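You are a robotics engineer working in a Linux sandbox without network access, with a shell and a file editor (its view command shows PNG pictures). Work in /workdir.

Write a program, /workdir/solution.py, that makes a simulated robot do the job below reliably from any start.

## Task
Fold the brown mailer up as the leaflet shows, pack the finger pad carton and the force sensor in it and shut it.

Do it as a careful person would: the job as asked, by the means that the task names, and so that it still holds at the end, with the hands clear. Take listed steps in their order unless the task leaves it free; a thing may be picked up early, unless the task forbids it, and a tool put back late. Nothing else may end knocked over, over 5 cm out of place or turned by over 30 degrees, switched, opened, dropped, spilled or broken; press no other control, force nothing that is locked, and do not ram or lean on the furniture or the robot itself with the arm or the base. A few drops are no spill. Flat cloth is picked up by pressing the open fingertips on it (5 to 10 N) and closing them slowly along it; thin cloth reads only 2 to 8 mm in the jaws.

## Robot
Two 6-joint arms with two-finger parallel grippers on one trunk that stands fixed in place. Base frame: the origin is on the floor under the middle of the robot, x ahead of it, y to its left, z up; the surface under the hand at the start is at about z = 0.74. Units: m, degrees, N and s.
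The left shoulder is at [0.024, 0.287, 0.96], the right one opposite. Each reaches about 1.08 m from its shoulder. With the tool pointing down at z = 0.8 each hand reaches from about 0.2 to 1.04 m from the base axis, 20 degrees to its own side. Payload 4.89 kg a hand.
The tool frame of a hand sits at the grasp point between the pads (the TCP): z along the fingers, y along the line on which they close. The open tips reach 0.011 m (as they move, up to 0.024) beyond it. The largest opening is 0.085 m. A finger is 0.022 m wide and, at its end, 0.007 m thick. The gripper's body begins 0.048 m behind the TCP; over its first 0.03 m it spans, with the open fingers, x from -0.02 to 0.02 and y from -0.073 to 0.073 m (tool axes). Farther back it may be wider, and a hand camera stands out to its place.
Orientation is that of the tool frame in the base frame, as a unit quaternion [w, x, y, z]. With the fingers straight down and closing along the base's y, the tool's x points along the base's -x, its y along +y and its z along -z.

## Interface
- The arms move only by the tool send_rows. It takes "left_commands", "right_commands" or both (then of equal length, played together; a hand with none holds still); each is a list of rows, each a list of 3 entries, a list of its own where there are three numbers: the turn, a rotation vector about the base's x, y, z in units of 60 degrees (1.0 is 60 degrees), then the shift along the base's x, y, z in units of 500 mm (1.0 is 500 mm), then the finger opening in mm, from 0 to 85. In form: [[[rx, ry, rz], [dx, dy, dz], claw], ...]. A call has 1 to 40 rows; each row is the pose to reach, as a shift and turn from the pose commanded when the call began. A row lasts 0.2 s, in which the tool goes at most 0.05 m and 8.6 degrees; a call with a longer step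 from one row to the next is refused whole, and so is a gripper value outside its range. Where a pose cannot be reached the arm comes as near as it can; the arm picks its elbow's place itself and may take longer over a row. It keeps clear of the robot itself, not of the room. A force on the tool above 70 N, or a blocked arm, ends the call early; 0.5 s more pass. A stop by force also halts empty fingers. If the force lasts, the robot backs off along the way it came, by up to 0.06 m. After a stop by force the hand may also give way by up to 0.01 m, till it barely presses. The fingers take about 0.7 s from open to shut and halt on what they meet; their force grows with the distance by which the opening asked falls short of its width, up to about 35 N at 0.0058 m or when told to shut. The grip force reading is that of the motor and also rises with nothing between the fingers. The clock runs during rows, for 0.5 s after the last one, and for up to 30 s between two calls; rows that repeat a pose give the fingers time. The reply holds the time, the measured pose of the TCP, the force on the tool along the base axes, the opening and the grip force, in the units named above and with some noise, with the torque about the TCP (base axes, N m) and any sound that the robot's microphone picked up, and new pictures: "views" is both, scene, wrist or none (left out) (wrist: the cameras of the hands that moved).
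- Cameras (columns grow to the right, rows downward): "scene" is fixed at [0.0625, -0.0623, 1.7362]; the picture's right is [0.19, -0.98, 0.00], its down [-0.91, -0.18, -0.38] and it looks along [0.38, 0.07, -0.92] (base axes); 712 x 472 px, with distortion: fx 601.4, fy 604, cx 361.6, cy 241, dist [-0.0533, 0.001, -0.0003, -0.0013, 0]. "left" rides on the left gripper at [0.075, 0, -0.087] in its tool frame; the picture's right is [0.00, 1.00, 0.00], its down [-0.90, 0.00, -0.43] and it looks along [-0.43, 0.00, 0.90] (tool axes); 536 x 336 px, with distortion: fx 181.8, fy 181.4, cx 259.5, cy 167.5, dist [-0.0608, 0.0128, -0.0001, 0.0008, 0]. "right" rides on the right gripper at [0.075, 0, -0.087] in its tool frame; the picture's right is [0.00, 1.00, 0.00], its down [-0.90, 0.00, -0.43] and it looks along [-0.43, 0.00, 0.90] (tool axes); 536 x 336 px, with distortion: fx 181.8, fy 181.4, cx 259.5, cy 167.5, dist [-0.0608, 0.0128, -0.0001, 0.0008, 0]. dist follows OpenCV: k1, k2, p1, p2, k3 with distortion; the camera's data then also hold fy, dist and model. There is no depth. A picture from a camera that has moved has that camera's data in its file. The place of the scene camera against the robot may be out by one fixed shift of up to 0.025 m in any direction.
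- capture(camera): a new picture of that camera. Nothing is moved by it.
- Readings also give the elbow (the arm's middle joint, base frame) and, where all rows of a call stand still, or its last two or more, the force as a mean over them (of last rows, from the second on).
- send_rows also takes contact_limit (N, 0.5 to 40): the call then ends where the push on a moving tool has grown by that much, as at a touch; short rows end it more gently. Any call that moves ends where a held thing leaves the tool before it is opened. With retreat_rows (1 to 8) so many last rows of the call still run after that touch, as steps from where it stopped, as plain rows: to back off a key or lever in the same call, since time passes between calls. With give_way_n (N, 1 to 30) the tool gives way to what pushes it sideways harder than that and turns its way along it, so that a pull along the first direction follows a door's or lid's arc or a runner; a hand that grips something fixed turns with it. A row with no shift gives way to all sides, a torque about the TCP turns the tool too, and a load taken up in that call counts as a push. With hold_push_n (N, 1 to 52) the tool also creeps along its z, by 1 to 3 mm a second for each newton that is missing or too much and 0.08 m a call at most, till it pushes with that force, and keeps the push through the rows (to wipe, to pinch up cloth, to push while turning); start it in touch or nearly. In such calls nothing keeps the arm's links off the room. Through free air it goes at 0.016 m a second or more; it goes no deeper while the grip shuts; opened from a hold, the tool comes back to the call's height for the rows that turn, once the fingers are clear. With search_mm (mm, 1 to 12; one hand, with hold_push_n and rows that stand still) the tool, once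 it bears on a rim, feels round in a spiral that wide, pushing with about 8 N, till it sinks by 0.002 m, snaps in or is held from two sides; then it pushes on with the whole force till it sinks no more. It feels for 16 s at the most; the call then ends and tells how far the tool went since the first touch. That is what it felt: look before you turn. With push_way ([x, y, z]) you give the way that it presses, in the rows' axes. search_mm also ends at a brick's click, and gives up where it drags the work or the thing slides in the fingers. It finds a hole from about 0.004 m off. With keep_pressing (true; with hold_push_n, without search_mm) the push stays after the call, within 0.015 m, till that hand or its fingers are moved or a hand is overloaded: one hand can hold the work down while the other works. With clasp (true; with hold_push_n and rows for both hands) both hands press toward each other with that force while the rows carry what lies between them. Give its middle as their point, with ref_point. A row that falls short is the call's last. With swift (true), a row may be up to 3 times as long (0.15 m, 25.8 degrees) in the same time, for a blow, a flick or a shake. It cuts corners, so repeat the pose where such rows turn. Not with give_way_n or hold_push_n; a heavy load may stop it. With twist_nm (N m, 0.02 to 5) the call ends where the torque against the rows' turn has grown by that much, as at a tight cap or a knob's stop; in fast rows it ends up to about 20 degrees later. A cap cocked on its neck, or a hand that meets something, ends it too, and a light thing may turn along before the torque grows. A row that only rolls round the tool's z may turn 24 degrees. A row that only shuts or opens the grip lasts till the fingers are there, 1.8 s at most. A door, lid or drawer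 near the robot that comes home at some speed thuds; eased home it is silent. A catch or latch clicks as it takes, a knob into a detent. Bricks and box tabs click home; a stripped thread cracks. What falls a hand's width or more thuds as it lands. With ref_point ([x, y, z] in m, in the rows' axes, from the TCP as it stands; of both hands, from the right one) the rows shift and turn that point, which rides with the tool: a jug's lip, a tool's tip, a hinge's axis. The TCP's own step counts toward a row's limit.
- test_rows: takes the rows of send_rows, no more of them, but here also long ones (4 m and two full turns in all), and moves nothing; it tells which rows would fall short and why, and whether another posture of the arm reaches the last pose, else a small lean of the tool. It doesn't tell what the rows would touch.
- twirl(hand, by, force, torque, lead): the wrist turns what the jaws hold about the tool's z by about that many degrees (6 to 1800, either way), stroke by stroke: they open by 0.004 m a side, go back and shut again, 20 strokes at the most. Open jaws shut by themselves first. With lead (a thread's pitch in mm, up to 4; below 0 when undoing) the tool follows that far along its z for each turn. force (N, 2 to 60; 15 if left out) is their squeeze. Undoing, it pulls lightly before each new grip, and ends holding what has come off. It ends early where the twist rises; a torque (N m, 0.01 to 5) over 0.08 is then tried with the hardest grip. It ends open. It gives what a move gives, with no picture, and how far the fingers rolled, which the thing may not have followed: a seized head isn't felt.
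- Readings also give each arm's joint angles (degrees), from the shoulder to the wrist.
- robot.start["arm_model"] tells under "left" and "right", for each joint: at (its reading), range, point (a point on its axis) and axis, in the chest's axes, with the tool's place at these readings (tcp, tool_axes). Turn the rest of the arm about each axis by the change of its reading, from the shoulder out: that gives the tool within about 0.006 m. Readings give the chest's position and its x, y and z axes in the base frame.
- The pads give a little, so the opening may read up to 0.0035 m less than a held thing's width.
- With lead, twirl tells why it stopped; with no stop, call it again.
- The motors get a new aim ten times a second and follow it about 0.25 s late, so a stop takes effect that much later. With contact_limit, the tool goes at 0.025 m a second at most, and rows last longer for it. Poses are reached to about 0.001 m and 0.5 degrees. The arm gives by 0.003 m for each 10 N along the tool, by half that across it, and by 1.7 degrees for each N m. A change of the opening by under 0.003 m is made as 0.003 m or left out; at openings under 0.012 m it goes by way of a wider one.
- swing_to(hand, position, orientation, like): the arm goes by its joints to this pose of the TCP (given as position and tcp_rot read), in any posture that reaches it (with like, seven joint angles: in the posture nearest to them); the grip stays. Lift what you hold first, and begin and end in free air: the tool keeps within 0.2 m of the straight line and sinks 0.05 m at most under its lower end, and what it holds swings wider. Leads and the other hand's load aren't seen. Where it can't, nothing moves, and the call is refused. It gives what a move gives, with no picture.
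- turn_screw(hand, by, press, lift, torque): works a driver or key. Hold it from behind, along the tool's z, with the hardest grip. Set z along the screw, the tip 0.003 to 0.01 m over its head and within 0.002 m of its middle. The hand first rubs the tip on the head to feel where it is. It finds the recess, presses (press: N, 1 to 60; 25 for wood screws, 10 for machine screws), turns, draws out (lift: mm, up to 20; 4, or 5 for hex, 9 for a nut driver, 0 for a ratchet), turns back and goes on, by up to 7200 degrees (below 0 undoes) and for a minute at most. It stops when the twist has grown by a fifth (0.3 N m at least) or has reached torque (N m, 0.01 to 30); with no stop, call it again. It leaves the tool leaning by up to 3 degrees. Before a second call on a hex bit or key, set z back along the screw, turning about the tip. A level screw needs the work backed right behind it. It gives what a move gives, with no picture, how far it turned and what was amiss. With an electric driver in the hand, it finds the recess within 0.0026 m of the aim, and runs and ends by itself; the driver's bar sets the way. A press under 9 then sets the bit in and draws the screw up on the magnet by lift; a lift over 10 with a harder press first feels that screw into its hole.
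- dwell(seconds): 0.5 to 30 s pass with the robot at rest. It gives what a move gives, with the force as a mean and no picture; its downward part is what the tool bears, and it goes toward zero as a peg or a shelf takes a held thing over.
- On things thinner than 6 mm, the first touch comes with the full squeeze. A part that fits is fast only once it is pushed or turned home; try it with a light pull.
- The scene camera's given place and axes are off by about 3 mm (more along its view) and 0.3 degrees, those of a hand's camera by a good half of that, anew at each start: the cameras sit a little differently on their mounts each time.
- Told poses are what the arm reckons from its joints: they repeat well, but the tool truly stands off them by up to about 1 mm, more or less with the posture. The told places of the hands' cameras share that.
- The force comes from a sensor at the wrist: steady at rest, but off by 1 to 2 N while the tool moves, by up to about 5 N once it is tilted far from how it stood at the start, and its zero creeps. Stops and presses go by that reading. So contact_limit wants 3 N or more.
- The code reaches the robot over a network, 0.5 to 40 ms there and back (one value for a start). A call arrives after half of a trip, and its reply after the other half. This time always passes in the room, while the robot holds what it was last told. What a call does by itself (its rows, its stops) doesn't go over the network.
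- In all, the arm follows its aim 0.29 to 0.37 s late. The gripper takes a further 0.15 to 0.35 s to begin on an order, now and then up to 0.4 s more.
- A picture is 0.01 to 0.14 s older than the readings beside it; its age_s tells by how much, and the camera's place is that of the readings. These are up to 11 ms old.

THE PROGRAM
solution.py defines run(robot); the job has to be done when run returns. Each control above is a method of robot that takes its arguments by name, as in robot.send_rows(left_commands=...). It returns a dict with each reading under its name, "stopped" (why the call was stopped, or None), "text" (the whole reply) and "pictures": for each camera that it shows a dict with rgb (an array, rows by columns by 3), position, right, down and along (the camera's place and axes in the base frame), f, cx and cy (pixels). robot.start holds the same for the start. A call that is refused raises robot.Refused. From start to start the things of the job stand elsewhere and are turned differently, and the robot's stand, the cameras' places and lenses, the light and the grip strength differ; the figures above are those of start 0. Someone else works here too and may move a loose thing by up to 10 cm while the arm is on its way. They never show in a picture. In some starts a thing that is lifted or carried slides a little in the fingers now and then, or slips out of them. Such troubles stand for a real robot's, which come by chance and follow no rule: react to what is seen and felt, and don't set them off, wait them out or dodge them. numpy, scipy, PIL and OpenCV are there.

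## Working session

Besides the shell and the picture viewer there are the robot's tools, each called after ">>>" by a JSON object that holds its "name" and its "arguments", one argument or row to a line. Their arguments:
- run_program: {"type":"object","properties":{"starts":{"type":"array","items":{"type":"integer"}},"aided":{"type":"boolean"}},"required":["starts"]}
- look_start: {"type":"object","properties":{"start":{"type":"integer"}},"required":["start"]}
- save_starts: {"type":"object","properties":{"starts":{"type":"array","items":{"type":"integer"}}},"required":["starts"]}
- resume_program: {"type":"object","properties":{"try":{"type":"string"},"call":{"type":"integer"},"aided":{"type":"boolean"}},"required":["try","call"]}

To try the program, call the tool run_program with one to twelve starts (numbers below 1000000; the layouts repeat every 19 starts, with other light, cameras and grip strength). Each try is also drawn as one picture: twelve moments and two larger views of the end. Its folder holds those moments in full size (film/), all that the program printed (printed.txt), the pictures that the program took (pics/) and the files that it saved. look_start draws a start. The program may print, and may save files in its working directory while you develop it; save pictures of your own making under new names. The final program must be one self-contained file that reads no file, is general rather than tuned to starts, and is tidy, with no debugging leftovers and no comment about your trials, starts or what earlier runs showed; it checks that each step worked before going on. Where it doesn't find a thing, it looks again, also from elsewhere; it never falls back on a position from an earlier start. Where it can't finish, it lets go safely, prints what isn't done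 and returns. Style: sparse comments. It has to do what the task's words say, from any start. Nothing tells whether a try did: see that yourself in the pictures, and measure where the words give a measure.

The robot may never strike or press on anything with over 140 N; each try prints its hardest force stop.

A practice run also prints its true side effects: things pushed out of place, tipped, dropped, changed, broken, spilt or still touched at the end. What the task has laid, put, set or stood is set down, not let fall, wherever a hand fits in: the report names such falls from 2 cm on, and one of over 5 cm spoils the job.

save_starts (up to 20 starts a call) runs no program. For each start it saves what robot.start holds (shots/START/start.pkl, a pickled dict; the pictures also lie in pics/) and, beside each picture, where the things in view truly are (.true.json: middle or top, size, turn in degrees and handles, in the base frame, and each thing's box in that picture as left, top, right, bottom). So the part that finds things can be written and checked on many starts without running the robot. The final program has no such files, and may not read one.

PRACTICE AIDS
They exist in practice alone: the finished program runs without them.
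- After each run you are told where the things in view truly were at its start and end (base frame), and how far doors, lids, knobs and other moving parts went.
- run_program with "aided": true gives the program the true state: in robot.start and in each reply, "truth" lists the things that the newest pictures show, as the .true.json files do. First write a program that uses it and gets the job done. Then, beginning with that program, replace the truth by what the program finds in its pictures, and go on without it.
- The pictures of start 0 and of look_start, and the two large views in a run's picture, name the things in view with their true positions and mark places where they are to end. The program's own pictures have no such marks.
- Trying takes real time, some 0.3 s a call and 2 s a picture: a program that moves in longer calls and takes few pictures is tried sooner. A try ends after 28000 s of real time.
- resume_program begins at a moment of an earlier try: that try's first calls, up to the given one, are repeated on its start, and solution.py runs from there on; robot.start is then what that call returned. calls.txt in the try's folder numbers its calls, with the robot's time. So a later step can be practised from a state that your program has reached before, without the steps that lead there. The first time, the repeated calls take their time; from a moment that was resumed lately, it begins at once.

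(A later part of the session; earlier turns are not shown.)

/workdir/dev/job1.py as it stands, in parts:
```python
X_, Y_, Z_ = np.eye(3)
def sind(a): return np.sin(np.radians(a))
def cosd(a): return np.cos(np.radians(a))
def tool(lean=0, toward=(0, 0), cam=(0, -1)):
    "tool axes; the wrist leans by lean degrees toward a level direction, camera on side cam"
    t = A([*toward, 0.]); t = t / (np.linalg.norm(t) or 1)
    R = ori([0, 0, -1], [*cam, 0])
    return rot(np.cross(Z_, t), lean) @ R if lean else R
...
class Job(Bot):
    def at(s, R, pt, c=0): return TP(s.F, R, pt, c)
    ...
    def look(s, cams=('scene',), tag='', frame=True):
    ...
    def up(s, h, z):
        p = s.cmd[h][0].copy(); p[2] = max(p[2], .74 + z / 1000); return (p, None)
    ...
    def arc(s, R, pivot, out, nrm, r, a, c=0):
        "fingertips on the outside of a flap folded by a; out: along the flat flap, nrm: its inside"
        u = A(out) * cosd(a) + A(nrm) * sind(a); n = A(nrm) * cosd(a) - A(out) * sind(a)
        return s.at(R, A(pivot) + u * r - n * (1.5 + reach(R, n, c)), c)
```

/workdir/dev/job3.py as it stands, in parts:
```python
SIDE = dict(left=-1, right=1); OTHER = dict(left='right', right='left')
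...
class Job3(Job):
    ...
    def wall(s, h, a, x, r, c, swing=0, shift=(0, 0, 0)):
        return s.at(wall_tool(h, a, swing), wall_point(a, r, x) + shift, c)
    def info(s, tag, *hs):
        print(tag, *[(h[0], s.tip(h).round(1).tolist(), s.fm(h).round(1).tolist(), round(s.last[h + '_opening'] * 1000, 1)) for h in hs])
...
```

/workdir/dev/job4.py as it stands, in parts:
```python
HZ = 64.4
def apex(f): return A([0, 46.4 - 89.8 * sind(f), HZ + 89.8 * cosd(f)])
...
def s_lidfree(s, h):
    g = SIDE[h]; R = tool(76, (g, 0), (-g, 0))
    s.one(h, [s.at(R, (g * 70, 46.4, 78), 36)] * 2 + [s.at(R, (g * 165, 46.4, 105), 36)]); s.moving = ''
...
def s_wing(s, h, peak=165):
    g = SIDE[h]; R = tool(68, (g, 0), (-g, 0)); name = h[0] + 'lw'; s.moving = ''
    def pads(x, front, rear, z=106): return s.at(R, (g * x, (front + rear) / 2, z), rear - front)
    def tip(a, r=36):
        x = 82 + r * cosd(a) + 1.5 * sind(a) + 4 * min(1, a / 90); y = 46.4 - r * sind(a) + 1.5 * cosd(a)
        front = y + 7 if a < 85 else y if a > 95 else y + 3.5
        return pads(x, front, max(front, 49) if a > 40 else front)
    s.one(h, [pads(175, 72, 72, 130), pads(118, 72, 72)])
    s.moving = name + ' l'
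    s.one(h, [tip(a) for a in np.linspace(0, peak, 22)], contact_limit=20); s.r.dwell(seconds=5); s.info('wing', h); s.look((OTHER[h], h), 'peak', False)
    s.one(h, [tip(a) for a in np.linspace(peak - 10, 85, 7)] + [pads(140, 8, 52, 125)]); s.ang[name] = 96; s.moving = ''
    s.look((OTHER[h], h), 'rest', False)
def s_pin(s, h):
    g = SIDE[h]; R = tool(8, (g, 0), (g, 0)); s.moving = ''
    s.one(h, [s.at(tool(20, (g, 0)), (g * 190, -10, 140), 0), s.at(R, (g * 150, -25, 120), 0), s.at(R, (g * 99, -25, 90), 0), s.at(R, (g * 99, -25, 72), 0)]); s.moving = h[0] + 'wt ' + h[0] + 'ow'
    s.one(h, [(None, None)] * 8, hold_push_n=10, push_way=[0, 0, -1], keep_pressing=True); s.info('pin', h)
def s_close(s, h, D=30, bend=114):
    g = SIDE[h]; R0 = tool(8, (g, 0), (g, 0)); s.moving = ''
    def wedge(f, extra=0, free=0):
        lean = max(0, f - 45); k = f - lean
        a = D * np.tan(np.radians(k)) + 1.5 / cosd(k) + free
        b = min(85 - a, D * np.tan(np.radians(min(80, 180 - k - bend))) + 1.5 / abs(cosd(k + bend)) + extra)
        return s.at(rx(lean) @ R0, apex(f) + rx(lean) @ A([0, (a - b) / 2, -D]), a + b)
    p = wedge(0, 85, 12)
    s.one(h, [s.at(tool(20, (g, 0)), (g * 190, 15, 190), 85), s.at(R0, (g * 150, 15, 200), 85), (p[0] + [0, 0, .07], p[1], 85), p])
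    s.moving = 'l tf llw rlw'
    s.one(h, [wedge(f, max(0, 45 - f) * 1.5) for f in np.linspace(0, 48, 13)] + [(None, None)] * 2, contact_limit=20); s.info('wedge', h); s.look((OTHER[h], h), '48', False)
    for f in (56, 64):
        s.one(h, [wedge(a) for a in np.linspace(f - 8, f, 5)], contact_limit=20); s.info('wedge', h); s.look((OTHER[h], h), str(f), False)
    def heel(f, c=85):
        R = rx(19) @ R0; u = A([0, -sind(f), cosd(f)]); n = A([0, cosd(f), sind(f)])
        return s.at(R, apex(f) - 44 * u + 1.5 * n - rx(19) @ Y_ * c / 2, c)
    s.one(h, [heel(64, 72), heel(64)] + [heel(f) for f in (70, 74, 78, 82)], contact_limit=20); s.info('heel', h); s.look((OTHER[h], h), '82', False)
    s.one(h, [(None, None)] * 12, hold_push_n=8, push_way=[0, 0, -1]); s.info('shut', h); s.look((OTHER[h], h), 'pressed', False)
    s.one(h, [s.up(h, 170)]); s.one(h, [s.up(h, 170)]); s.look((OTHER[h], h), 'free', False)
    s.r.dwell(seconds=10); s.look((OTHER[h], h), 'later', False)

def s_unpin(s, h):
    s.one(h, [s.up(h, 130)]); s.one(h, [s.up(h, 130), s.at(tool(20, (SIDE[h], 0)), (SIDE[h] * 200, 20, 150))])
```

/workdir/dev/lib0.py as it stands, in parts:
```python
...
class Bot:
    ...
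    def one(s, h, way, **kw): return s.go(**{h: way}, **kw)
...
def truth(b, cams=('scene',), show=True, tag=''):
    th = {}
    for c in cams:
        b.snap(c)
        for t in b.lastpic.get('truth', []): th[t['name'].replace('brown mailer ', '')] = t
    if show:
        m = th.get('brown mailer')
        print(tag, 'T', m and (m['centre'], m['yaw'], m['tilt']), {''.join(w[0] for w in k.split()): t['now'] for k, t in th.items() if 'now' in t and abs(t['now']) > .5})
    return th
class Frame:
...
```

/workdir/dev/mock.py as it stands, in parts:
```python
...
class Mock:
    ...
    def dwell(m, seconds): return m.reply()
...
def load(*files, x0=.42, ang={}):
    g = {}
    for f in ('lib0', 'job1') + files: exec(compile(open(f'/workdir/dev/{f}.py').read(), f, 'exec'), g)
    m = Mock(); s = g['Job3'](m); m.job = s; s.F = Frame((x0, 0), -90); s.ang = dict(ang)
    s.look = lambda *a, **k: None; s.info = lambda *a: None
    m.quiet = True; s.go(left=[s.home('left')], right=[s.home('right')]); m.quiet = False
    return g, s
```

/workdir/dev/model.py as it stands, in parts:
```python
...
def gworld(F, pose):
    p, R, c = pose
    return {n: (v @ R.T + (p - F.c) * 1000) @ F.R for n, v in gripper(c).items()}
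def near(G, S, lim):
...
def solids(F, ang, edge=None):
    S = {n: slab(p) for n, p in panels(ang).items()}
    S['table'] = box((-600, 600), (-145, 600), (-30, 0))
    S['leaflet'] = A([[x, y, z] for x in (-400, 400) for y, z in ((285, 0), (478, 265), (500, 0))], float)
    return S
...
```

```bash
cd /workdir; head -14 runs/028_start7/printed.txt | cut -c1-250
```

```text
lidhold ('l', [-69.5, 46.9, 77.9], [-1.2, -0.7, -1.9], 2.9)
held T ([0.414, -0.002, 0.742], -90.0, 0) {'lwt': 90.9, 'lbe': 89.4, 'liw': 88.4, 'low': 89.5, 'bw': 89.5, 'tf': -1.1, 'fw': 89.2, 'rwt': 90.3, 'rbe': 89.4, 'riw': 89.0}
tuck ('r', [-35.0, 28.6, 119.7], [1.0, -2.5, 2.9], 0.0)
peak T ([0.416, -0.002, 0.741], -89.0, 0) {'llw': -0.7, 'tf': 168.6, 'lwt': 90.9, 'lbe': 89.4, 'liw': 88.4, 'low': 89.6, 'bw': 90.1, 'fw': 89.4, 'rlw': -3.8, 'rwt': 90.3, 'riw': 89.0, 'lfe': 89.4}
rest T ([0.415, -0.002, 0.742], -90.0, 0) {'lwt': 90.9, 'liw': 88.5, 'low': 89.6, 'lfe': 89.4, 'bw': 90.1, 'tf': 99.6, 'rlw': -3.8, 'fw': 89.4, 'rwt': 90.3, 'row': 89.6, 'riw': 89.0}
 T ([0.415, -0.002, 0.742], -90.0, 0) {'lwt': 90.9, 'liw': 88.5, 'low': 89.6, 'bw': 90.1, 'tf': 99.6, 'rlw': -3.8, 'fw': 89.4, 'rwt': 90.3, 'row': 89.6, 'riw': 89.0}
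pin ('r', [99.4, -24.5, 63.9], [1.0, -0.4, 6.8], 0.0)
 T ([0.414, -0.001, 0.741], -90.0, 0) {'rwt': 90.3, 'rfe': 89.5, 'row': 90.0, 'riw': 89.0, 'rlw': -3.8, 'lwt': 90.9, 'fw': 89.4, 'tf': 99.6, 'low': 89.6, 'liw': 88.5}
wing ('l', [-51.2, 41.9, 106.1], [-1.9, -0.5, -1.7], 13.2)
peak T ([0.388, 0.002, 0.741], -74.0, 0) {'rwt': 90.4, 'rfe': 89.4, 'row': 89.6, 'riw': 89.0, 'l': 1.7, 'llw': 1.9, 'rlw': -3.8, 'tf': 99.4, 'bw': 91.0, 'lwt': 90.9, 'fw': 89.5, 'liw': 88.5, 'low': 89.6}
rest T ([0.386, 0.002, 0.741], -73.0, 0) {'rwt': 90.4, 'row': 89.6, 'riw': 89.0, 'llw': 1.5, 'rlw': -3.8, 'fw': 89.5, 'tf': 99.4, 'l': 1.6, 'lwt': 90.9, 'bw': 91.0, 'low': 89.6, 'liw': 88.5}
pin ('l', [-99.5, -24.9, 65.3], [-2.0, -0.7, 4.4], 0.0)
 T ([0.393, 0.001, 0.741], -77.0, 0) {'llw': 84.8, 'lwt': 90.8, 'low': 89.6, 'liw': 88.5, 'l': 1.5, 'tf': 99.4, 'bw': 90.8, 'fw': 89.5, 'rlw': -3.8, 'rwt': 90.3, 'row': 89.6, 'riw': 89.0}
wing ('r', [52.5, 42.3, 105.9], [4.3, 2.0, 2.2], 13.2)
```

```bash
cd /workdir
sed -n '193,215p' runs/028_start7/calls.txt; cd dev; cat > chk.py <<'EOF'
from mock import *
g,s=load('job3','job4')
base=dict(fw=90,bw=90,lfe=90,rfe=90,lbe=90,rbe=90,row=90,rwt=90,riw=90,low=90,lwt=90,liw=90,tf=100,llw=96,rlw=96)
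for x,sw,r in ((28,22,36),(40,35,40),(45,35,42),(50,40,45),(55,35,45),(60,30,45),(62,40,48),(66,45,50)):
  for l in (0,10,18):
    G=gworld(s.F,s.wall('left',90,-x,r,0,sw)); print(x,sw,r,l,{k:v for k,v in near(G,solids(s.F,dict(base,l=l)),12).items() if k!='fw'})
  G=gworld(s.F,s.wall('left',90,-x,r,25,sw)); print('   open',{k:v for k,v in near(G,solids(s.F,base),12).items() if k!='fw'})
EOF
python3 chk.py
```

```text
193 339.8 s send_rows
194 344.3 s send_rows
195 345.6 s send_rows
196 345.6 s capture
197 348.5 s send_rows
198 354.8 s send_rows
199 360.3 s dwell
200 360.3 s capture
201 360.3 s capture
202 363.5 s send_rows
203 363.5 s capture
204 363.5 s capture
205 363.5 s capture
206 363.5 s capture
207 367.6 s send_rows
208 370.0 s send_rows
209 372.0 s send_rows
210 372.0 s capture
211 373.5 s send_rows
212 379.2 s send_rows
213 384.7 s dwell
214 384.7 s capture
215 384.8 s capture
28 22 36 0 {'llw': ('palm', -2), 'tf': ('kn+', 1)}
28 22 36 10 {'tf': ('kn+', -9), 'llw': ('palm', -5)}
28 22 36 18 {'tf': ('palm', -16), 'llw': ('palm', -5)}
   open {'tf': ('kn+', 2), 'llw': ('palm', -2)}
40 35 40 0 {'lwt': ('inn+', 9), 'liw': ('inn+', 9), 'llw': ('palm', 4)}
40 35 40 10 {'llw': ('palm', 0), 'lwt': ('inn+', 9), 'liw': ('inn+', 9), 'tf': ('palm', 5)}
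40 35 40 18 {'llw': ('out+', -7), 'lwt': ('inn+', 9), 'liw': ('inn+', 9), 'tf': ('palm', 0)}
   open {'llw': ('out+', -3), 'lwt': ('inn+', 9), 'liw': ('inn+', 9)}
45 35 42 0 {'lwt': ('inn+', 7), 'liw': ('inn+', 7), 'lfe': ('inn+', 11), 'llw': ('palm', 7), 'low': ('inn+', 12)}
45 35 42 10 {'lwt': ('inn+', 7), 'liw': ('inn+', 7), 'lfe': ('inn+', 11), 'llw': ('out+', 0), 'low': ('inn+', 12), 'tf': ('palm', 9)}
45 35 42 18 {'lwt': ('inn+', 7), 'liw': ('inn+', 7), 'lfe': ('inn+', 11), 'llw': ('out+', -8), 'tf': ('palm', 3), 'low': ('inn+', 12)}
   open {'lwt': ('inn+', 7), 'liw': ('inn+', 7), 'lfe': ('inn+', 11), 'llw': ('out+', -3), 'low': ('inn+', 12)}
50 40 45 0 {'lfe': ('inn+', 5), 'low': ('inn+', 6), 'lwt': ('inn+', 1), 'liw': ('fol+', 2), 'llw': ('out+', 8)}
50 40 45 10 {'lfe': ('inn+', 5), 'low': ('inn+', 6), 'lwt': ('inn+', 1), 'liw': ('fol+', 2), 'llw': ('out+', 1)}
50 40 45 18 {'lfe': ('inn+', 5), 'low': ('inn+', 6), 'lwt': ('inn+', 1), 'liw': ('fol+', 2), 'llw': ('out+', -6)}
   open {'lfe': ('inn+', 6), 'low': ('inn+', 6), 'lwt': ('inn+', 1), 'liw': ('fol+', 2), 'llw': ('out+', -1)}
55 35 45 0 {'lfe': ('fol+', 6), 'low': ('fol+', 6), 'lwt': ('fol+', 2), 'liw': ('pad+', 3), 'llw': ('out+', 8)}
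55 35 45 10 {'lfe': ('fol+', 6), 'low': ('fol+', 6), 'lwt': ('fol+', 2), 'liw': ('pad+', 3), 'llw': ('out+', 0)}
55 35 45 18 {'lfe': ('fol+', 6), 'low': ('fol+', 6), 'lwt': ('fol+', 2), 'liw': ('pad+', 3), 'llw': ('out+', -7), 'tf': ('palm', 11)}
   open {'lfe': ('pad+', 7), 'low': ('fol+', 6), 'lwt': ('fol+', 2), 'liw': ('pad+', 3), 'llw': ('out+', -2)}
60 30 45 0 {'lfe': ('pad-', 6), 'low': ('fol+', 6), 'lwt': ('pad+', 2), 'liw': ('pad+', 2), 'llw': ('out+', 8)}
60 30 45 10 {'lfe': ('pad-', 6), 'low': ('fol+', 6), 'lwt': ('pad+', 2), 'liw': ('pad+', 2), 'llw': ('out+', 0)}
60 30 45 18 {'lfe': ('pad-', 6), 'low': ('fol+', 6), 'lwt': ('pad+', 2), 'liw': ('pad+', 2), 'llw': ('out+', -7), 'tf': ('palm', 8)}
   open {'lfe': ('pad+', 6), 'low': ('fol+', 6), 'lwt': ('pad+', 2), 'liw': ('pad+', 2), 'llw': ('out+', -2)}
62 40 48 0 {'lfe': ('pad-', 1), 'low': ('pad+', 2), 'lwt': ('pad+', -3), 'liw': ('pad+', -3)}
62 40 48 10 {'lfe': ('pad-', 1), 'low': ('pad+', 2), 'lwt': ('pad+', -3), 'liw': ('pad+', -3), 'llw': ('out+', 5)}
62 40 48 18 {'lfe': ('pad-', 1), 'low': ('pad+', 2), 'lwt': ('pad+', -3), 'liw': ('pad+', -3), 'llw': ('out+', 3)}
   open {'lfe': ('pad+', 1), 'low': ('pad+', 2), 'lwt': ('pad+', -3), 'liw': ('pad+', -3), 'llw': ('out+', 5)}
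66 45 50 0 {'lfe': ('pad+', -3), 'low': ('pad+', -2), 'lwt': ('pad+', -7), 'liw': ('pad+', -7)}
66 45 50 10 {'lfe': ('pad+', -3), 'low': ('pad+', -2), 'lwt': ('pad+', -7), 'liw': ('pad+', -7), 'llw': ('out+', 12)}
66 45 50 18 {'lfe': ('pad+', -3), 'low': ('pad+', -2), 'lwt': ('pad+', -7), 'liw': ('pad+', -7), 'llw': ('fol+', 10)}
   open {'lfe': ('pad+', -3), 'low': ('pad+', -2), 'lwt': ('pad+', -7), 'liw': ('pad+', -7), 'llw': ('out+', 12)}
```

```bash
cd /workdir; python3 - <<'EOF'
s=open('dev/job4.py').read()
s=s.replace("(g * 150, -25, 120), 0), s.at(R, (g * 99, -25, 90), 0), s.at(R, (g * 99, -25, 72), 0)","(g * 150, -8, 120), 0), s.at(R, (g * 100, -8, 90), 0), s.at(R, (g * 100, -8, 72), 0)")
s=s.replace("[(None, None)] * 8, hold_push_n=10","[(None, None)] * 14, hold_push_n=30").replace("R = tool(8, (g, 0), (g, 0)); s.moving = ''\n    s.one(h, [s.at(tool(20","R = tool(12, (g, -.5), (g, 0)); s.moving = ''\n    s.one(h, [s.at(tool(20")
s=s.replace("def tip(a, r=36):\n","def tip(a):\n        r = np.interp(a, [20, 70], [45, 36])\n").replace("pads(118, 72, 72)","pads(127, 72, 72)")
s=s.replace("    s.one(h, [tip(a) for a in np.linspace(0, peak, 22)], contact_limit=20)","""    for a in (0, 4, 8, 12, 16, 24):
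        s.one(h, [tip(a)] * 3, contact_limit=20); s.info('a%d' % a, h); s.look((h,), '', False)
    s.one(h, [tip(a) for a in np.linspace(30, peak, 20)], contact_limit=20)""")
s+='''
def s_break(s, h):
    g = SIDE[h]; R = tool(25, (g, 0), (0, -1)); s.moving = ''
    tip = lambda f: s.arc(R, (-g * 10, 46.4, HZ), Z_, -Y_, 75, f)
    s.one(h, [s.at(tool(30, (g, 0)), (g * 150, 75, 170)), s.at(R, (-g * 10, 75, 170)), tip(-10)])
    s.moving = 'l tf llw rlw'
    for a in (0, 4, 8, 12, 16, 24):
        s.one(h, [tip(a)] * 3, contact_limit=20); s.info('f%d' % a, h); s.look((h,), '', False)
    s.one(h, [tip(-10), s.at(R, (-g * 10, 75, 180)), s.at(R, (g * 150, 40, 190))]); s.look((h,), 'rest', False); s.moving = ''
'''
open('dev/job4.py','w').write(s)
s=open('dev/lib0.py').read()
s=s.replace("if 'now' in t and abs(t['now']) > .5}","if 'now' in t and abs(t['now']) > .5 and not 87 < t['now'] < 92}")
open('dev/lib0.py','w').write(s)
EOF
cat > dev/m.py <<'EOF'
def s_t1(s):
    s.look(('scene','right')); s_pin(s, 'right'); s_lidfree(s, 'left'); s.look(('left',)); s_wing(s, 'left')
    s_pin(s, 'left'); s_unpin(s, 'right'); s.look(('right',)); s_wing(s, 'right'); s_break(s, 'right'); s_unpin(s, 'left'); s.look(('right',)); s_close(s, 'right'); s.look(('scene', 'left'))
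def run(robot):
    s = Job3(robot); s.ang = dict(fw=88); s.F = Frame((.4142, -.0017), -90); s.claw['left'] = 0
    s_t1(s)
EOF
cd dev; python3 -c "
from mock import *
g,s=load('job3','job4','m',ang=dict(fw=90,bw=90,lfe=90,rfe=90,lbe=90,rbe=90,row=90,rwt=90,riw=90,low=90,lwt=90,liw=90))
g['s_lidhold'](s,'left'); g['s_tuck'](s,'right'); g['s_t1'](s)"; cd ..; cat dev/lib0.py dev/job1.py dev/job3.py dev/job4.py dev/m.py > solution.py
```

```text
s_lidhold:3 n=3 L sing 15; L lwt 5 pad+@2; L llw -2 palm@2
s_lidhold:5 n=3 L sing 15; L lwt 5 pad-@0
s_tuck:5 n=24 R l 4 pad-@23
s_lidfree:2 n=5 L sing 15; L lwt 5 pad+@0; L llw -2 palm@0
s_close:12 n=5 R fw 3 pad+@4
```

>>> {"name": "resume_program", "arguments": {
  "try": "028_start7",
  "call": 202,
  "aided": true
}}

```text
start 7: the program ran to its end; ended at 492 s after 95 calls; force stops 0; side effects: none; picture: runs/029_start7/film.png
truly, at the start (base frame, m): brown mailer middle [0.472, 0.091, 0.741], turned -96.0 degrees; finger pad carton middle [0.645, -0.217, 0.749], turned 154.0 degrees; brown mailer inside top [0.476, 0.091, 0.743], turned -96.0 degrees; force sensor middle [0.596, 0.273, 0.749], turned 17.0 degrees; brown mailer right inner wall middle [0.451, -0.102, 0.741], turned to -0.0 degrees (shut 90.0, open 0.0); brown mailer right wall top middle [0.454, -0.068, 0.741], turned to -0.0 degrees (shut 90.0, open 0.0); brown mailer right back ear middle [0.536, -0.027, 0.741], turned to 0.0 degrees (shut 90.0, open 0.0); brown mailer right outer wall middle [0.458, -0.033, 0.741], turned to -0.0 degrees (shut 90.0, open 0.0); brown mailer right lid wing middle [0.613, -0.03, 0.741], turned to 0.0 degrees (shut 90.0, open 0.0); brown mailer left inner wall middle [0.493, 0.284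, 0.741], turned to -0.0 degrees (shut 90.0, open 0.0); brown mailer left wall top middle [0.489, 0.25, 0.741], turned to -0.0 degrees (shut 90.0, open 0.0); brown mailer right front ear middle [0.384, -0.01, 0.741], turned to -0.0 degrees (shut 90.0, open 0.0); brown mailer left back ear middle [0.56, 0.192, 0.741], turned to 0.0 degrees (shut 90.0, open 0.0); brown mailer left outer wall middle [0.485, 0.215, 0.741], turned to -0.0 degrees (shut 90.0, open 0.0); brown mailer left lid wing middle [0.636, 0.178, 0.741], turned to 0.0 degrees (shut 90.0, open 0.0); pen pot middle [0.848, 0.63, 0.789], turned -90.0 degrees
truly, at the end (base frame, m): brown mailer middle [0.371, 0.001, 0.741], turned -98.0 degrees; finger pad carton middle [0.366, -0.033, 0.752], turned 82.0 degrees; force sensor middle [0.38, 0.051, 0.752], turned 6.0 degrees; brown mailer tuck flap middle [0.37, 0.001, 0.88], turned to 99.6 degrees (shut 90.0, open 0.0); brown mailer lid middle [0.406, -0.004, 0.848], turned to 13.3 degrees (shut 90.0, open 0.0); brown mailer right lid wing middle [0.374, -0.08, 0.842], turned to 94.8 degrees (shut 90.0, open 0.0); brown mailer left lid wing middle [0.395, 0.079, 0.842], turned to 95.0 degrees (shut 90.0, open 0.0); brown mailer right wall top middle [0.359, -0.088, 0.805], turned to 89.8 degrees (shut 90.0, open 0.0); brown mailer left wall top middle [0.383, 0.091, 0.805], turned to 90.3 degrees (shut 90.0, open 0.0); brown mailer back wall middle [0.417, -0.005, 0.773], turned to 90.5 degrees (shut 90.0, open 0.0); brown mailer front wall middle [0.325, 0.007, 0.773], turned to 89.3 degrees (shut 90.0, open 0.0); brown mailer right inner wall middle [0.36, -0.084, 0.774], turned to 89.6 degrees (shut 90.0, open 0.0); brown mailer right outer wall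 middle [0.359, -0.092, 0.773], turned to 89.6 degrees (shut 90.0, open 0.0); brown mailer right front ear middle [0.333, -0.085, 0.772], turned to 89.4 degrees (shut 90.0, open 0.0); brown mailer left outer wall middle [0.384, 0.094, 0.773], turned to 89.6 degrees (shut 90.0, open 0.0); leaflet middle [0.834, 0.052, 0.873], turned -100.0 degrees
truly, parts that move: brown mailer right inner wall turns from 90 (shut) to 0 (open) degrees: -0 at the start, -0 to 89.6 on the way, 89.6 at the end; brown mailer right wall top turns from 90 (shut) to 0 (open) degrees: -0 at the start, -0 to 90.5 on the way, 89.8 at the end; brown mailer right back ear turns from 90 (shut) to 0 (open) degrees: 0 at the start, 0 to 90 on the way, 90 at the end; brown mailer right outer wall turns from 90 (shut) to 0 (open) degrees: -0 at the start, -0 to 90.4 on the way, 89.6 at the end; brown mailer right lid wing turns from 90 (shut) to 0 (open) degrees: 0 at the start, -3.8 to 163.6 on the way, 94.8 at the end; brown mailer left inner wall turns from 90 (shut) to 0 (open) degrees: -0 at the start, -0 to 89.1 on the way, 89.1 at the end; brown mailer left wall top turns from 90 (shut) to 0 (open) degrees: -0 at the start, -0 to 91 on the way, 90.3 at the end; brown mailer right front ear turns from 90 (shut) to 0 (open) degrees: -0 at the start, -0 to 90 on the way, 89.4 at the end
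90.0, 0) {'llw': 95.2, 'rlw': 18.1, 'l': 3.4, 'tf': 99.5}
wing ('r', [51.5, 42.5, 106.3], [4.0, 1.5, 2.1], 13.7)
peak T ([0.415, -0.002, 0.741], -90.0, 0) {'rlw': 162.7, 'llw': 95.2, 'l': -2.0, 'tf': 99.5}
rest T ([0.415, -0.002, 0.741], -90.0, 0) {'llw': 95.2, 'rlw': 95.0, 'l': -1.2, 'tf': 99.5}
f0 ('r', [-10.3, 59.7, 140.1], [1.6, 1.8, 0.5], 0.0)
 T ([0.415, -0.002, 0.741], -90.0, 0) {'tf': 99.5, 'llw': 95.2, 'rlw': 95.0}
f4 ('r', [-10.3, 54.0, 140.5], [1.1, 2.8, 0.6], 0.0)
 T ([0.415, -0.002, 0.741], -90.0, 0) {'llw': 95.2, 'tf': 99.5, 'l': 3.1, 'rlw': 95.0}
f8 ('r', [-10.2, 49.0, 140.7], [1.4, 3.1, 0.4], 0.0)
 T ([0.415, -0.002, 0.741], -90.0, 0) {'llw': 95.2, 'tf': 99.5, 'l': 5.2, 'rlw': 95.0}
f12 ('r', [-10.7, 43.9, 140.6], [2.3, 3.8, 0.1], 0.0)
 T ([0.415, -0.002, 0.742], -90.0, 0) {'llw': 95.2, 'tf': 99.5, 'l': 9.0, 'rlw': 95.0}
f16 ('r', [-10.6, 38.8, 140.7], [1.5, 4.6, -0.2], 0.0)
 T ([0.414, -0.002, 0.742], -90.0, 0) {'llw': 95.2, 'tf': 99.5, 'l': 12.6, 'rlw': 95.0}
f24 ('r', [-9.9, 28.3, 138.8], [1.5, 4.9, 0.3], 0.0)
 T ([0.414, -0.002, 0.741], -90.0, 0) {'llw': 95.2, 'tf': 99.5, 'l': 20.0, 'rlw': 95.0}
rest T ([0.414, -0.002, 0.741], -91.0, 0) {'llw': 95.2, 'l': 6.3, 'tf': 99.4, 'rlw': 95.0}
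 T ([0.414, -0.002, 0.741], -90.0, 0) {'rlw': 95.0, 'llw': 95.2, 'tf': 99.4, 'l': 6.3}
SHORT right 0.0081
wedge ('r', [-0.2, -5.6, 102.5], [2.3, 3.8, 16.5], 53.2)
48 T ([0.381, 0.0, 0.741], -92.0, 0) {'tf': 123.5, 'l': -2.5, 'rlw': 94.8, 'llw': 95.1}
SHORT right 0.0086
wedge ('r', [-0.5, -10.4, 95.3], [0.9, 3.2, 17.6], 52.0)
56 T ([0.381, 0.0, 0.741], -92.0, 0) {'tf': 128.0, 'l': 6.2, 'rlw': 94.8, 'llw': 95.1}
STOP stopped in row 4 (right hand): the held thing left the tool; the comma
wedge ('r', [-0.4, -14.2, 82.7], [-0.8, 1.4, 2.1], 43.2)
64 T ([0.38, 0.0, 0.741], -92.0, 0) {'l': 17.0, 'tf': 136.7, 'rlw': 94.8, 'llw': 95.0}
STOP stopped in row 6 (right hand): the force on the tool changed by as muc
heel ('r', [-0.1, -37.3, 75.5], [1.4, 0.3, 5.4], 85.9)
82 T ([0.378, 0.001, 0.741], -95.0, 0) {'tf': 123.3, 'l': 30.2, 'rlw': 94.8, 'llw': 95.0}
shut ('r', [-0.2, -36.2, 76.0], [0.4, -1.0, 7.9], 85.6)
pressed T ([0.378, 0.001, 0.741], -95.0, 0) {'tf': 124.5, 'l': 29.4, 'rlw': 94.8, 'llw': 95.0}
free T ([0.371, 0.001, 0.741], -98.0, 0) {'tf': 99.6, 'l': 13.3, 'rlw': 94.8, 'llw': 95.0}
later T ([0.371, 0.001, 0.741], -98.0, 0) {'tf': 99.6, 'l': 13.3, 'rlw': 94.8, 'llw': 95.0}
 T ([0.371, 0.001, 0.741], -98.0, 0) {'tf': 99.6, 'l': 13.3, 'rlw': 94.8, 'llw': 95.0}
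```

```bash
cd /workdir; head -44 runs/029_start7/printed.txt | cut -c1-170
```

```text
 T ([0.415, -0.002, 0.742], -90.0, 0) {'tf': 99.6, 'rlw': -3.8}
pin ('r', [98.4, -6.9, 63.2], [1.4, -3.0, 24.2], 0.0)
 T ([0.414, -0.001, 0.741], -90.0, 0) {'rlw': -3.8, 'tf': 99.6}
a0 ('l', [-127.5, 55.8, 105.8], [-1.1, 0.2, -1.6], 0.0)
 T ([0.414, -0.001, 0.741], -90.0, 0) {'llw': 4.1, 'rlw': -3.8, 'tf': 99.6}
a4 ('l', [-127.1, 52.6, 106.1], [-1.5, 0.8, -1.5], 0.0)
 T ([0.414, -0.001, 0.741], -90.0, 0) {'llw': 6.6, 'rlw': -3.8, 'l': 1.4, 'tf': 99.6}
a8 ('l', [-127.1, 49.3, 106.0], [-1.1, 1.0, -1.5], 0.0)
 T ([0.414, -0.001, 0.741], -90.0, 0) {'llw': 8.8, 'rlw': -3.8, 'l': 2.3, 'tf': 99.6}
a12 ('l', [-126.9, 46.9, 106.2], [-1.1, 1.2, -1.8], 0.0)
 T ([0.414, -0.001, 0.741], -90.0, 0) {'llw': 10.8, 'rlw': -3.8, 'l': 2.3, 'tf': 99.6}
a16 ('l', [-126.2, 43.4, 105.8], [-1.9, 0.7, -1.8], 0.0)
 T ([0.414, -0.001, 0.742], -90.0, 0) {'llw': 12.9, 'rlw': -3.8, 'l': 3.2, 'tf': 99.6}
a24 ('l', [-124.4, 37.7, 106.0], [-2.2, 1.2, -1.8], 0.0)
 T ([0.414, -0.001, 0.742], -89.0, 0) {'llw': 18.9, 'rlw': -3.8, 'l': 3.4, 'tf': 99.6}
wing ('l', [-51.3, 42.4, 105.9], [-2.3, -1.0, -1.6], 13.7)
peak T ([0.414, -0.001, 0.742], -89.0, 0) {'llw': 162.3, 'rlw': -3.8, 'l': -1.9, 'tf': 99.5}
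rest T ([0.414, -0.001, 0.741], -89.0, 0) {'rlw': -3.8, 'llw': 95.2, 'l': -1.3, 'tf': 99.5}
pin ('l', [-99.1, -7.1, 63.9], [-1.8, -5.3, 24.7], 0.0)
 T ([0.415, -0.001, 0.741], -89.0, 0) {'llw': 95.2, 'l': -1.3, 'tf': 99.5, 'rlw': -3.8}
a0 ('r', [126.6, 55.2, 106.5], [3.7, 3.9, 1.9], 0.0)
 T ([0.415, -0.001, 0.741], -89.0, 0) {'llw': 95.2, 'rlw': 3.2, 'l': 1.1, 'tf': 99.5}
a4 ('r', [126.9, 52.7, 106.8], [3.6, 4.0, 1.9], 0.0)
 T ([0.415, -0.001, 0.741], -89.0, 0) {'llw': 95.2, 'rlw': 5.2, 'l': 1.3, 'tf': 99.5}
a8 ('r', [127.1, 49.2, 106.9], [3.4, 3.9, 1.8], 0.0)
 T ([0.415, -0.001, 0.742], -90.0, 0) {'llw': 95.2, 'rlw': 8.0, 'l': 1.6, 'tf': 99.5}
a12 ('r', [126.2, 46.4, 106.5], [3.7, 4.1, 1.7], 0.0)
 T ([0.414, -0.001, 0.742], -90.0, 0) {'llw': 95.2, 'rlw': 10.2, 'l': 2.1, 'tf': 99.5}
a16 ('r', [126.7, 42.8, 106.8], [3.7, 4.2, 1.5], 0.0)
 T ([0.414, -0.001, 0.742], -90.0, 0) {'llw': 95.2, 'rlw': 12.1, 'l': 2.8, 'tf': 99.5}
a24 ('r', [124.0, 37.3, 106.1], [5.2, 4.2, 2.3], 0.0)
 T ([0.414, -0.001, 0.741], -90.0, 0) {'llw': 95.2, 'rlw': 18.1, 'l': 3.4, 'tf': 99.5}
wing ('r', [51.5, 42.5, 106.3], [4.0, 1.5, 2.1], 13.7)
peak T ([0.415, -0.002, 0.741], -90.0, 0) {'rlw': 162.7, 'llw': 95.2, 'l': -2.0, 'tf': 99.5}
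rest T ([0.415, -0.002, 0.741], -90.0, 0) {'llw': 95.2, 'rlw': 95.0, 'l': -1.2, 'tf': 99.5}
f0 ('r', [-10.3, 59.7, 140.1], [1.6, 1.8, 0.5], 0.0)
 T ([0.415, -0.002, 0.741], -90.0, 0) {'tf': 99.5, 'llw': 95.2, 'rlw': 95.0}
f4 ('r', [-10.3, 54.0, 140.5], [1.1, 2.8, 0.6], 0.0)
 T ([0.415, -0.002, 0.741], -90.0, 0) {'llw': 95.2, 'tf': 99.5, 'l': 3.1, 'rlw': 95.0}
f8 ('r', [-10.2, 49.0, 140.7], [1.4, 3.1, 0.4], 0.0)
 T ([0.415, -0.002, 0.741], -90.0, 0) {'llw': 95.2, 'tf': 99.5, 'l': 5.2, 'rlw': 95.0}
f12 ('r', [-10.7, 43.9, 140.6], [2.3, 3.8, 0.1], 0.0)
 T ([0.415, -0.002, 0.742], -90.0, 0) {'llw': 95.2, 'tf': 99.5, 'l': 9.0, 'rlw': 95.0}
f16 ('r', [-10.6, 38.8, 140.7], [1.5, 4.6, -0.2], 0.0)
```

```bash
cd /workdir
awk 'NR>=236 && NR<=278 {printf "%s:%s:%s  ", $1,$2,$4}' runs/029_start7/calls.txt
```

```text
236:418.0:send_rows  237:418.0:capture  238:419.3:send_rows  239:419.4:capture  240:420.7:send_rows  241:420.7:capture  242:422.0:send_rows  243:422.0:capture  244:423.3:send_rows  245:423.4:capture  246:424.7:send_rows  247:424.7:capture  248:430.3:send_rows  249:435.8:dwell  250:435.8:capture  251:435.9:capture  252:439.1:send_rows  253:439.1:capture  254:439.1:capture  255:443.6:send_rows  256:445.3:send_rows  257:445.3:capture  258:446.6:send_rows  259:446.6:capture  260:447.9:send_rows  261:448.0:capture  262:449.3:send_rows  263:449.3:capture  264:450.6:send_rows  265:450.6:capture  266:452.2:send_rows  267:452.2:capture  268:454.7:send_rows  269:454.7:capture  270:455.9:send_rows  271:460.1:send_rows  272:460.1:capture  273:464.9:send_rows  274:469.9:send_rows  275:469.9:capture  276:469.9:capture  277:471.6:send_rows  278:471.6:capture  
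```

```bash
cd /workdir; cat > dev/m.py <<'EOF'
def s_t1(s):
    s.look(('right',)); s_close(s, 'right'); s_unpin(s, 'left'); s.look(('scene', 'left'))
def run(robot):
    s = Job3(robot); s.ang = dict(fw=88); s.F = Frame((.4146, -.0017), -90); s.claw['left'] = 0
    s_t1(s)
EOF
cat dev/lib0.py dev/job1.py dev/job3.py dev/job4.py dev/m.py > solution.py
```

```text
(no output)
```

>>> {"name": "resume_program", "arguments": {
  "try": "029_start7",
  "call": 254,
  "aided": true
}}

```text
start 7: the program ran to its end; ended at 481 s after 29 calls; force stops 0; side effects: none; picture: runs/030_start7/film.png
truly, at the start (base frame, m): brown mailer middle [0.472, 0.091, 0.741], turned -96.0 degrees; finger pad carton middle [0.645, -0.217, 0.749], turned 154.0 degrees; brown mailer inside top [0.476, 0.091, 0.743], turned -96.0 degrees; force sensor middle [0.596, 0.273, 0.749], turned 17.0 degrees; brown mailer right inner wall middle [0.451, -0.102, 0.741], turned to -0.0 degrees (shut 90.0, open 0.0); brown mailer right wall top middle [0.454, -0.068, 0.741], turned to -0.0 degrees (shut 90.0, open 0.0); brown mailer right back ear middle [0.536, -0.027, 0.741], turned to 0.0 degrees (shut 90.0, open 0.0); brown mailer right outer wall middle [0.458, -0.033, 0.741], turned to -0.0 degrees (shut 90.0, open 0.0); brown mailer right lid wing middle [0.613, -0.03, 0.741], turned to 0.0 degrees (shut 90.0, open 0.0); brown mailer left inner wall middle [0.493, 0.284, 0.741], turned to -0.0 degrees (shut 90.0, open 0.0); brown mailer left wall top middle [0.489, 0.25, 0.741], turned to -0.0 degrees (shut 90.0, open 0.0); brown mailer right front ear middle [0.384, -0.01, 0.741], turned to -0.0 degrees (shut 90.0, open 0.0); brown mailer left back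 ear middle [0.56, 0.192, 0.741], turned to 0.0 degrees (shut 90.0, open 0.0); brown mailer left outer wall middle [0.485, 0.215, 0.741], turned to -0.0 degrees (shut 90.0, open 0.0); brown mailer left lid wing middle [0.636, 0.178, 0.741], turned to 0.0 degrees (shut 90.0, open 0.0); pen pot middle [0.848, 0.63, 0.789], turned -90.0 degrees
truly, at the end (base frame, m): brown mailer middle [0.415, -0.002, 0.741], turned -90.0 degrees; finger pad carton middle [0.413, -0.036, 0.752], turned 90.0 degrees; brown mailer tuck flap middle [0.373, -0.002, 0.851], turned to 80.3 degrees (shut 90.0, open 0.0); brown mailer lid middle [0.428, -0.002, 0.836], turned to 44.4 degrees (shut 90.0, open 0.0); brown mailer right lid wing middle [0.412, -0.082, 0.819], turned to 94.9 degrees (shut 90.0, open 0.0); brown mailer left lid wing middle [0.413, 0.078, 0.819], turned to 95.1 degrees (shut 90.0, open 0.0); brown mailer front wall middle [0.368, -0.002, 0.773], turned to 90.1 degrees (shut 90.0, open 0.0); brown mailer right wall top middle [0.414, -0.092, 0.805], turned to 90.1 degrees (shut 90.0, open 0.0); brown mailer left wall top middle [0.415, 0.088, 0.804], turned to 90.9 degrees (shut 90.0, open 0.0); brown mailer back wall middle [0.46, -0.002, 0.773], turned to 91.0 degrees (shut 90.0, open 0.0); brown mailer right inner wall middle [0.414, -0.088, 0.774], turned to 89.3 degrees (shut 90.0, open 0.0); brown mailer right outer wall middle [0.414, -0.095, 0.773], turned to 89.6 degrees (shut 90.0, open 0.0); brown mailer left outer wall middle [0.415, 0.092, 0.773], turned to 89.6 degrees (shut 90.0, open 0.0); leaflet middle [0.834, 0.052, 0.873], turned -100.0 degrees
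truly, parts that move: brown mailer right inner wall turns from 90 (shut) to 0 (open) degrees: -0 at the start, -0 to 89.3 on the way, 89.3 at the end; brown mailer right wall top turns from 90 (shut) to 0 (open) degrees: -0 at the start, -0 to 90.5 on the way, 90.1 at the end; brown mailer right back ear turns from 90 (shut) to 0 (open) degrees: 0 at the start, 0 to 0 on the way, 0 at the end; brown mailer right outer wall turns from 90 (shut) to 0 (open) degrees: -0 at the start, -0 to 90.4 on the way, 89.6 at the end; brown mailer right lid wing turns from 90 (shut) to 0 (open) degrees: 0 at the start, -3.8 to 163.6 on the way, 94.9 at the end; brown mailer left inner wall turns from 90 (shut) to 0 (open) degrees: -0 at the start, -0 to 88.7 on the way, 88.6 at the end; brown mailer left wall top turns from 90 (shut) to 0 (open) degrees: -0 at the start, -0 to 90.9 on the way, 90.9 at the end; brown mailer right front ear turns from 90 (shut) to 0 (open) degrees: -0 at the start, -0 to 90 on the way, 89.4 at the end
 T ([0.415, -0.002, 0.741], -90.0, 0) {'llw': 95.2, 'rlw': 95.0, 'l': -1.2, 'tf': 99.5}
wedge ('r', [0.4, -8.2, 96.1], [1.1, 2.8, 4.3], 46.4)
48 T ([0.415, -0.002, 0.741], -90.0, 0) {'tf': 115.5, 'llw': 95.1, 'l': 42.2, 'rlw': 95.0}
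wedge ('r', [0.3, -12.3, 88.3], [-0.1, 2.9, 4.2], 46.4)
56 T ([0.415, -0.002, 0.741], -90.0, 0) {'tf': 115.6, 'llw': 95.1, 'l': 50.3, 'rlw': 95.0}
wedge ('r', [0.3, -15.3, 80.0], [-0.1, 1.8, 4.5], 46.4)
64 T ([0.415, -0.002, 0.741], -90.0, 0) {'tf': 115.5, 'l': 58.5, 'llw': 95.1, 'rlw': 95.0}
heel ('r', [0.2, -38.1, 60.6], [2.2, 2.2, 5.9], 85.2)
82 T ([0.414, -0.002, 0.741], -90.0, 0) {'tf': 81.5, 'l': 76.1, 'llw': 95.1, 'rlw': 94.9}
shut ('r', [0.2, -38.5, 57.7], [1.6, 1.1, 6.5], 85.2)
pressed T ([0.415, -0.002, 0.741], -90.0, 0) {'tf': 75.1, 'l': 79.9, 'llw': 95.1, 'rlw': 94.9}
free T ([0.414, -0.002, 0.741], -90.0, 0) {'llw': 95.1, 'tf': 80.2, 'l': 44.5, 'rlw': 94.9}
later T ([0.415, -0.002, 0.741], -90.0, 0) {'llw': 95.1, 'tf': 80.2, 'l': 44.5, 'rlw': 94.9}
 T ([0.415, -0.002, 0.741], -90.0, 0) {'tf': 80.3, 'l': 44.4, 'rlw': 94.9, 'llw': 95.1}
```

```bash
cd /workdir; python3 - <<'EOF'
s=open('dev/job4.py').read()
a=s.index('def s_close'); b=s.index('def s_unpin')
s=s[:a]+'''def s_close(s, h, c=46):
    g = SIDE[h]; R0 = tool(5, (g, 0), (g, 0)); s.moving = ''
    def wedge(f, shift=(0, 0, 0)):
        bend = np.interp(f, [0, 25, 66, 78], [105, 113, 113, 96]); t = np.tan(np.radians(180 - f - bend))
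        D = (c - 1.5 / cosd(f) - 1.5 / abs(cosd(f + bend))) / (np.tan(np.radians(f)) + t) if f > 20 else c / (np.tan(np.radians(f)) + t)
        a = D * np.tan(np.radians(f)) + 1.5 / cosd(f)
        return s.at(R0, apex(f) + [0, a - c / 2, -D] + shift, c)
    s.one(h, [s.at(tool(20, (g, 0)), (g * 190, 15, 190), c), s.at(R0, (g * 150, 15, 190), c), wedge(0, (0, 10, 40))])
    s.moving = 'l tf llw rlw'
    s.one(h, [wedge(0, (0, 10, 0))] + [wedge(f) for f in np.linspace(0, 48, 13)] + [(None, None)] * 2, contact_limit=20); s.info('wedge', h); s.look((OTHER[h], h), '48', False)
    for f in (56, 64, 72, 80):
        s.one(h, [wedge(a) for a in np.linspace(f - 8, f, 5)], contact_limit=20); s.info('wedge', h); s.look((OTHER[h], h), str(f), False)
    s.one(h, [s.at(R0, (0, -14, 74), c), s.at(R0, (0, -12, 70), c)], contact_limit=20); s.info('flat', h); s.look((OTHER[h], h), 'flat', False)
    for n in (6, 12):
        s.one(h, [(None, None)] * 12, hold_push_n=n, push_way=[0, 0, -1]); s.info('shut', h); s.look((OTHER[h], h), 'pressed', False)
    s.r.dwell(seconds=5)
    s.one(h, [s.up(h, 170)]); s.one(h, [s.up(h, 170)]); s.look((OTHER[h], h), 'free', False)
    s.r.dwell(seconds=10); s.look((OTHER[h], h), 'later', False)
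'''+s[b:]
open('dev/job4.py','w').write(s)
EOF
cd dev; python3 -c "
from mock import *
g,s=load('job3','job4','m',ang=dict(fw=90,bw=90,lfe=90,rfe=90,lbe=90,rbe=90,row=90,rwt=90,riw=90,low=90,lwt=90,liw=90,tf=100,llw=95,rlw=95))
g['s_pin'](s,'left'); g['s_t1'](s)"; cd ..; cat dev/lib0.py dev/job1.py dev/job3.py dev/job4.py dev/m.py > solution.py
```

```text
s_close:12 n=2 R fw 4 pad+@1
s_close:14 n=12 R fw 4 pad+@0
s_close:14 n=12 R fw 4 pad+@0
```

>>> {"name": "resume_program", "arguments": {
  "try": "029_start7",
  "call": 254,
  "aided": true
}}

```text
start 7: the program ran to its end; ended at 490 s after 39 calls; force stops 0; side effects: none; picture: runs/031_start7/film.png
truly, at the start (base frame, m): brown mailer middle [0.472, 0.091, 0.741], turned -96.0 degrees; finger pad carton middle [0.645, -0.217, 0.749], turned 154.0 degrees; brown mailer inside top [0.476, 0.091, 0.743], turned -96.0 degrees; force sensor middle [0.596, 0.273, 0.749], turned 17.0 degrees; brown mailer right inner wall middle [0.451, -0.102, 0.741], turned to -0.0 degrees (shut 90.0, open 0.0); brown mailer right wall top middle [0.454, -0.068, 0.741], turned to -0.0 degrees (shut 90.0, open 0.0); brown mailer right back ear middle [0.536, -0.027, 0.741], turned to 0.0 degrees (shut 90.0, open 0.0); brown mailer right outer wall middle [0.458, -0.033, 0.741], turned to -0.0 degrees (shut 90.0, open 0.0); brown mailer right lid wing middle [0.613, -0.03, 0.741], turned to 0.0 degrees (shut 90.0, open 0.0); brown mailer left inner wall middle [0.493, 0.284, 0.741], turned to -0.0 degrees (shut 90.0, open 0.0); brown mailer left wall top middle [0.489, 0.25, 0.741], turned to -0.0 degrees (shut 90.0, open 0.0); brown mailer right front ear middle [0.384, -0.01, 0.741],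 turned to -0.0 degrees (shut 90.0, open 0.0); brown mailer left back ear middle [0.56, 0.192, 0.741], turned to 0.0 degrees (shut 90.0, open 0.0); brown mailer left outer wall middle [0.485, 0.215, 0.741], turned to -0.0 degrees (shut 90.0, open 0.0); brown mailer left lid wing middle [0.636, 0.178, 0.741], turned to 0.0 degrees (shut 90.0, open 0.0); pen pot middle [0.848, 0.63, 0.789], turned -90.0 degrees
truly, at the end (base frame, m): brown mailer middle [0.416, -0.002, 0.741], turned -90.0 degrees; finger pad carton middle [0.415, -0.036, 0.752], turned 90.0 degrees; brown mailer tuck flap middle [0.382, -0.002, 0.842], turned to 99.2 degrees (shut 90.0, open 0.0); brown mailer lid middle [0.43, -0.002, 0.835], turned to 47.7 degrees (shut 90.0, open 0.0); brown mailer right lid wing middle [0.415, -0.082, 0.818], turned to 94.9 degrees (shut 90.0, open 0.0); brown mailer left lid wing middle [0.415, 0.078, 0.818], turned to 95.1 degrees (shut 90.0, open 0.0); brown mailer right wall top middle [0.416, -0.092, 0.805], turned to 89.6 degrees (shut 90.0, open 0.0); brown mailer left wall top middle [0.416, 0.088, 0.804], turned to 90.9 degrees (shut 90.0, open 0.0); brown mailer front wall middle [0.369, -0.002, 0.773], turned to 89.6 degrees (shut 90.0, open 0.0); brown mailer back wall middle [0.463, -0.002, 0.773], turned to 89.3 degrees (shut 90.0, open 0.0); brown mailer right inner wall middle [0.416, -0.089, 0.774], turned to 89.7 degrees (shut 90.0, open 0.0); brown mailer right outer wall middle [0.416, -0.096, 0.773], turned to 89.5 degrees (shut 90.0, open 0.0); brown mailer left outer wall middle [0.416, 0.091, 0.773], turned to 89.6 degrees (shut 90.0, open 0.0); leaflet middle [0.834, 0.052, 0.873], turned -100.0 degrees
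truly, parts that move: brown mailer right inner wall turns from 90 (shut) to 0 (open) degrees: -0 at the start, -0 to 89.7 on the way, 89.7 at the end; brown mailer right wall top turns from 90 (shut) to 0 (open) degrees: -0 at the start, -0 to 90.4 on the way, 89.6 at the end; brown mailer right back ear turns from 90 (shut) to 0 (open) degrees: 0 at the start, 0 to 89.4 on the way, 89.4 at the end; brown mailer right outer wall turns from 90 (shut) to 0 (open) degrees: -0 at the start, -0 to 89.6 on the way, 89.5 at the end; brown mailer right lid wing turns from 90 (shut) to 0 (open) degrees: 0 at the start, 0 to 95 on the way, 94.9 at the end; brown mailer left inner wall turns from 90 (shut) to 0 (open) degrees: -0 at the start, -0 to 88.6 on the way, 88.6 at the end; brown mailer left wall top turns from 90 (shut) to 0 (open) degrees: -0 at the start, -0 to 90.9 on the way, 90.9 at the end; brown mailer right front ear turns from 90 (shut) to 0 (open) degrees: -0 at the start, -0 to -0 on the way, -0 at the end
 T ([0.415, -0.002, 0.741], -90.0, 0) {'llw': 95.2, 'rlw': 95.0, 'l': -1.2, 'tf': 99.5}
wedge ('r', [-0.3, -8.4, 98.0], [0.1, 1.9, 6.2], 45.1)
48 T ([0.415, -0.002, 0.741], -90.0, 0) {'tf': 113.6, 'llw': 95.2, 'l': 41.9, 'rlw': 95.0}
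wedge ('r', [-0.2, -10.7, 92.6], [0.6, 0.7, 7.3], 45.6)
56 T ([0.415, -0.002, 0.741], -90.0, 0) {'llw': 95.2, 'tf': 113.9, 'l': 49.0, 'rlw': 95.0}
wedge ('r', [-0.2, -13.5, 87.2], [-0.4, -0.3, 7.3], 45.1)
64 T ([0.415, -0.002, 0.741], -90.0, 0) {'l': 57.5, 'llw': 95.1, 'tf': 113.0, 'rlw': 95.0}
wedge ('r', [-0.3, -16.8, 81.6], [-0.8, 4.2, 3.9], 45.6)
72 T ([0.415, -0.002, 0.741], -90.0, 0) {'l': 65.8, 'llw': 95.1, 'tf': 110.2, 'rlw': 95.0}
wedge ('r', [-0.1, -19.4, 76.3], [0.7, 2.2, 6.8], 46.0)
80 T ([0.415, -0.002, 0.741], -90.0, 0) {'l': 73.4, 'llw': 95.1, 'tf': 107.5, 'rlw': 94.9}
SHORT right 0.0051
flat ('r', [0.0, -13.1, 74.9], [-0.1, -6.9, 11.3], 48.0)
flat T ([0.415, -0.002, 0.741], -90.0, 0) {'l': 79.2, 'llw': 95.1, 'tf': 108.3, 'bw': 86.5, 'rlw': 94.9}
shut ('r', [-0.1, -13.2, 76.5], [-0.0, -4.4, 7.4], 47.3)
pressed T ([0.415, -0.002, 0.741], -90.0, 0) {'l': 77.9, 'llw': 95.1, 'tf': 108.3, 'bw': 86.6, 'rlw': 94.9}
shut ('r', [-0.1, -12.6, 74.6], [-0.5, -5.0, 10.4], 48.4)
pressed T ([0.415, -0.002, 0.741], -90.0, 0) {'l': 79.5, 'llw': 95.1, 'tf': 108.4, 'bw': 86.4, 'rlw': 94.9}
STOP stopped in row 2 (right hand): the held thing left the tool; the comma
free T ([0.416, -0.002, 0.741], -90.0, 0) {'llw': 95.1, 'tf': 99.2, 'l': 47.8, 'rlw': 94.9}
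later T ([0.416, -0.002, 0.741], -90.0, 0) {'llw': 95.1, 'tf': 99.2, 'l': 47.7, 'rlw': 94.9}
 T ([0.416, -0.002, 0.741], -90.0, 0) {'tf': 99.2, 'l': 47.7, 'rlw': 94.9, 'llw': 95.1}
```

```bash
cd /workdir; python3 - <<'EOF'
s=open('dev/job4.py').read()
s=s.replace("for f in (56, 64, 72, 80):","for f in (56, 64, 72):")
s=s.replace("s.one(h, [s.at(R0, (0, -14, 74), c), s.at(R0, (0, -12, 70), c)], contact_limit=20)","heel = lambda f, r: s.at(R0, (0, 46.4 - r * sind(f) - c / 2, HZ + r * cosd(f) + 1.5), c)\n    s.one(h, [heel(f, r) for f, r in ((74, 52), (76, 62), (78, 70), (82, 74), (87, 76))], contact_limit=20)")
open('dev/job4.py','w').write(s)
EOF
cat dev/lib0.py dev/job1.py dev/job3.py dev/job4.py dev/m.py > solution.py
```

```text
(no output)
```

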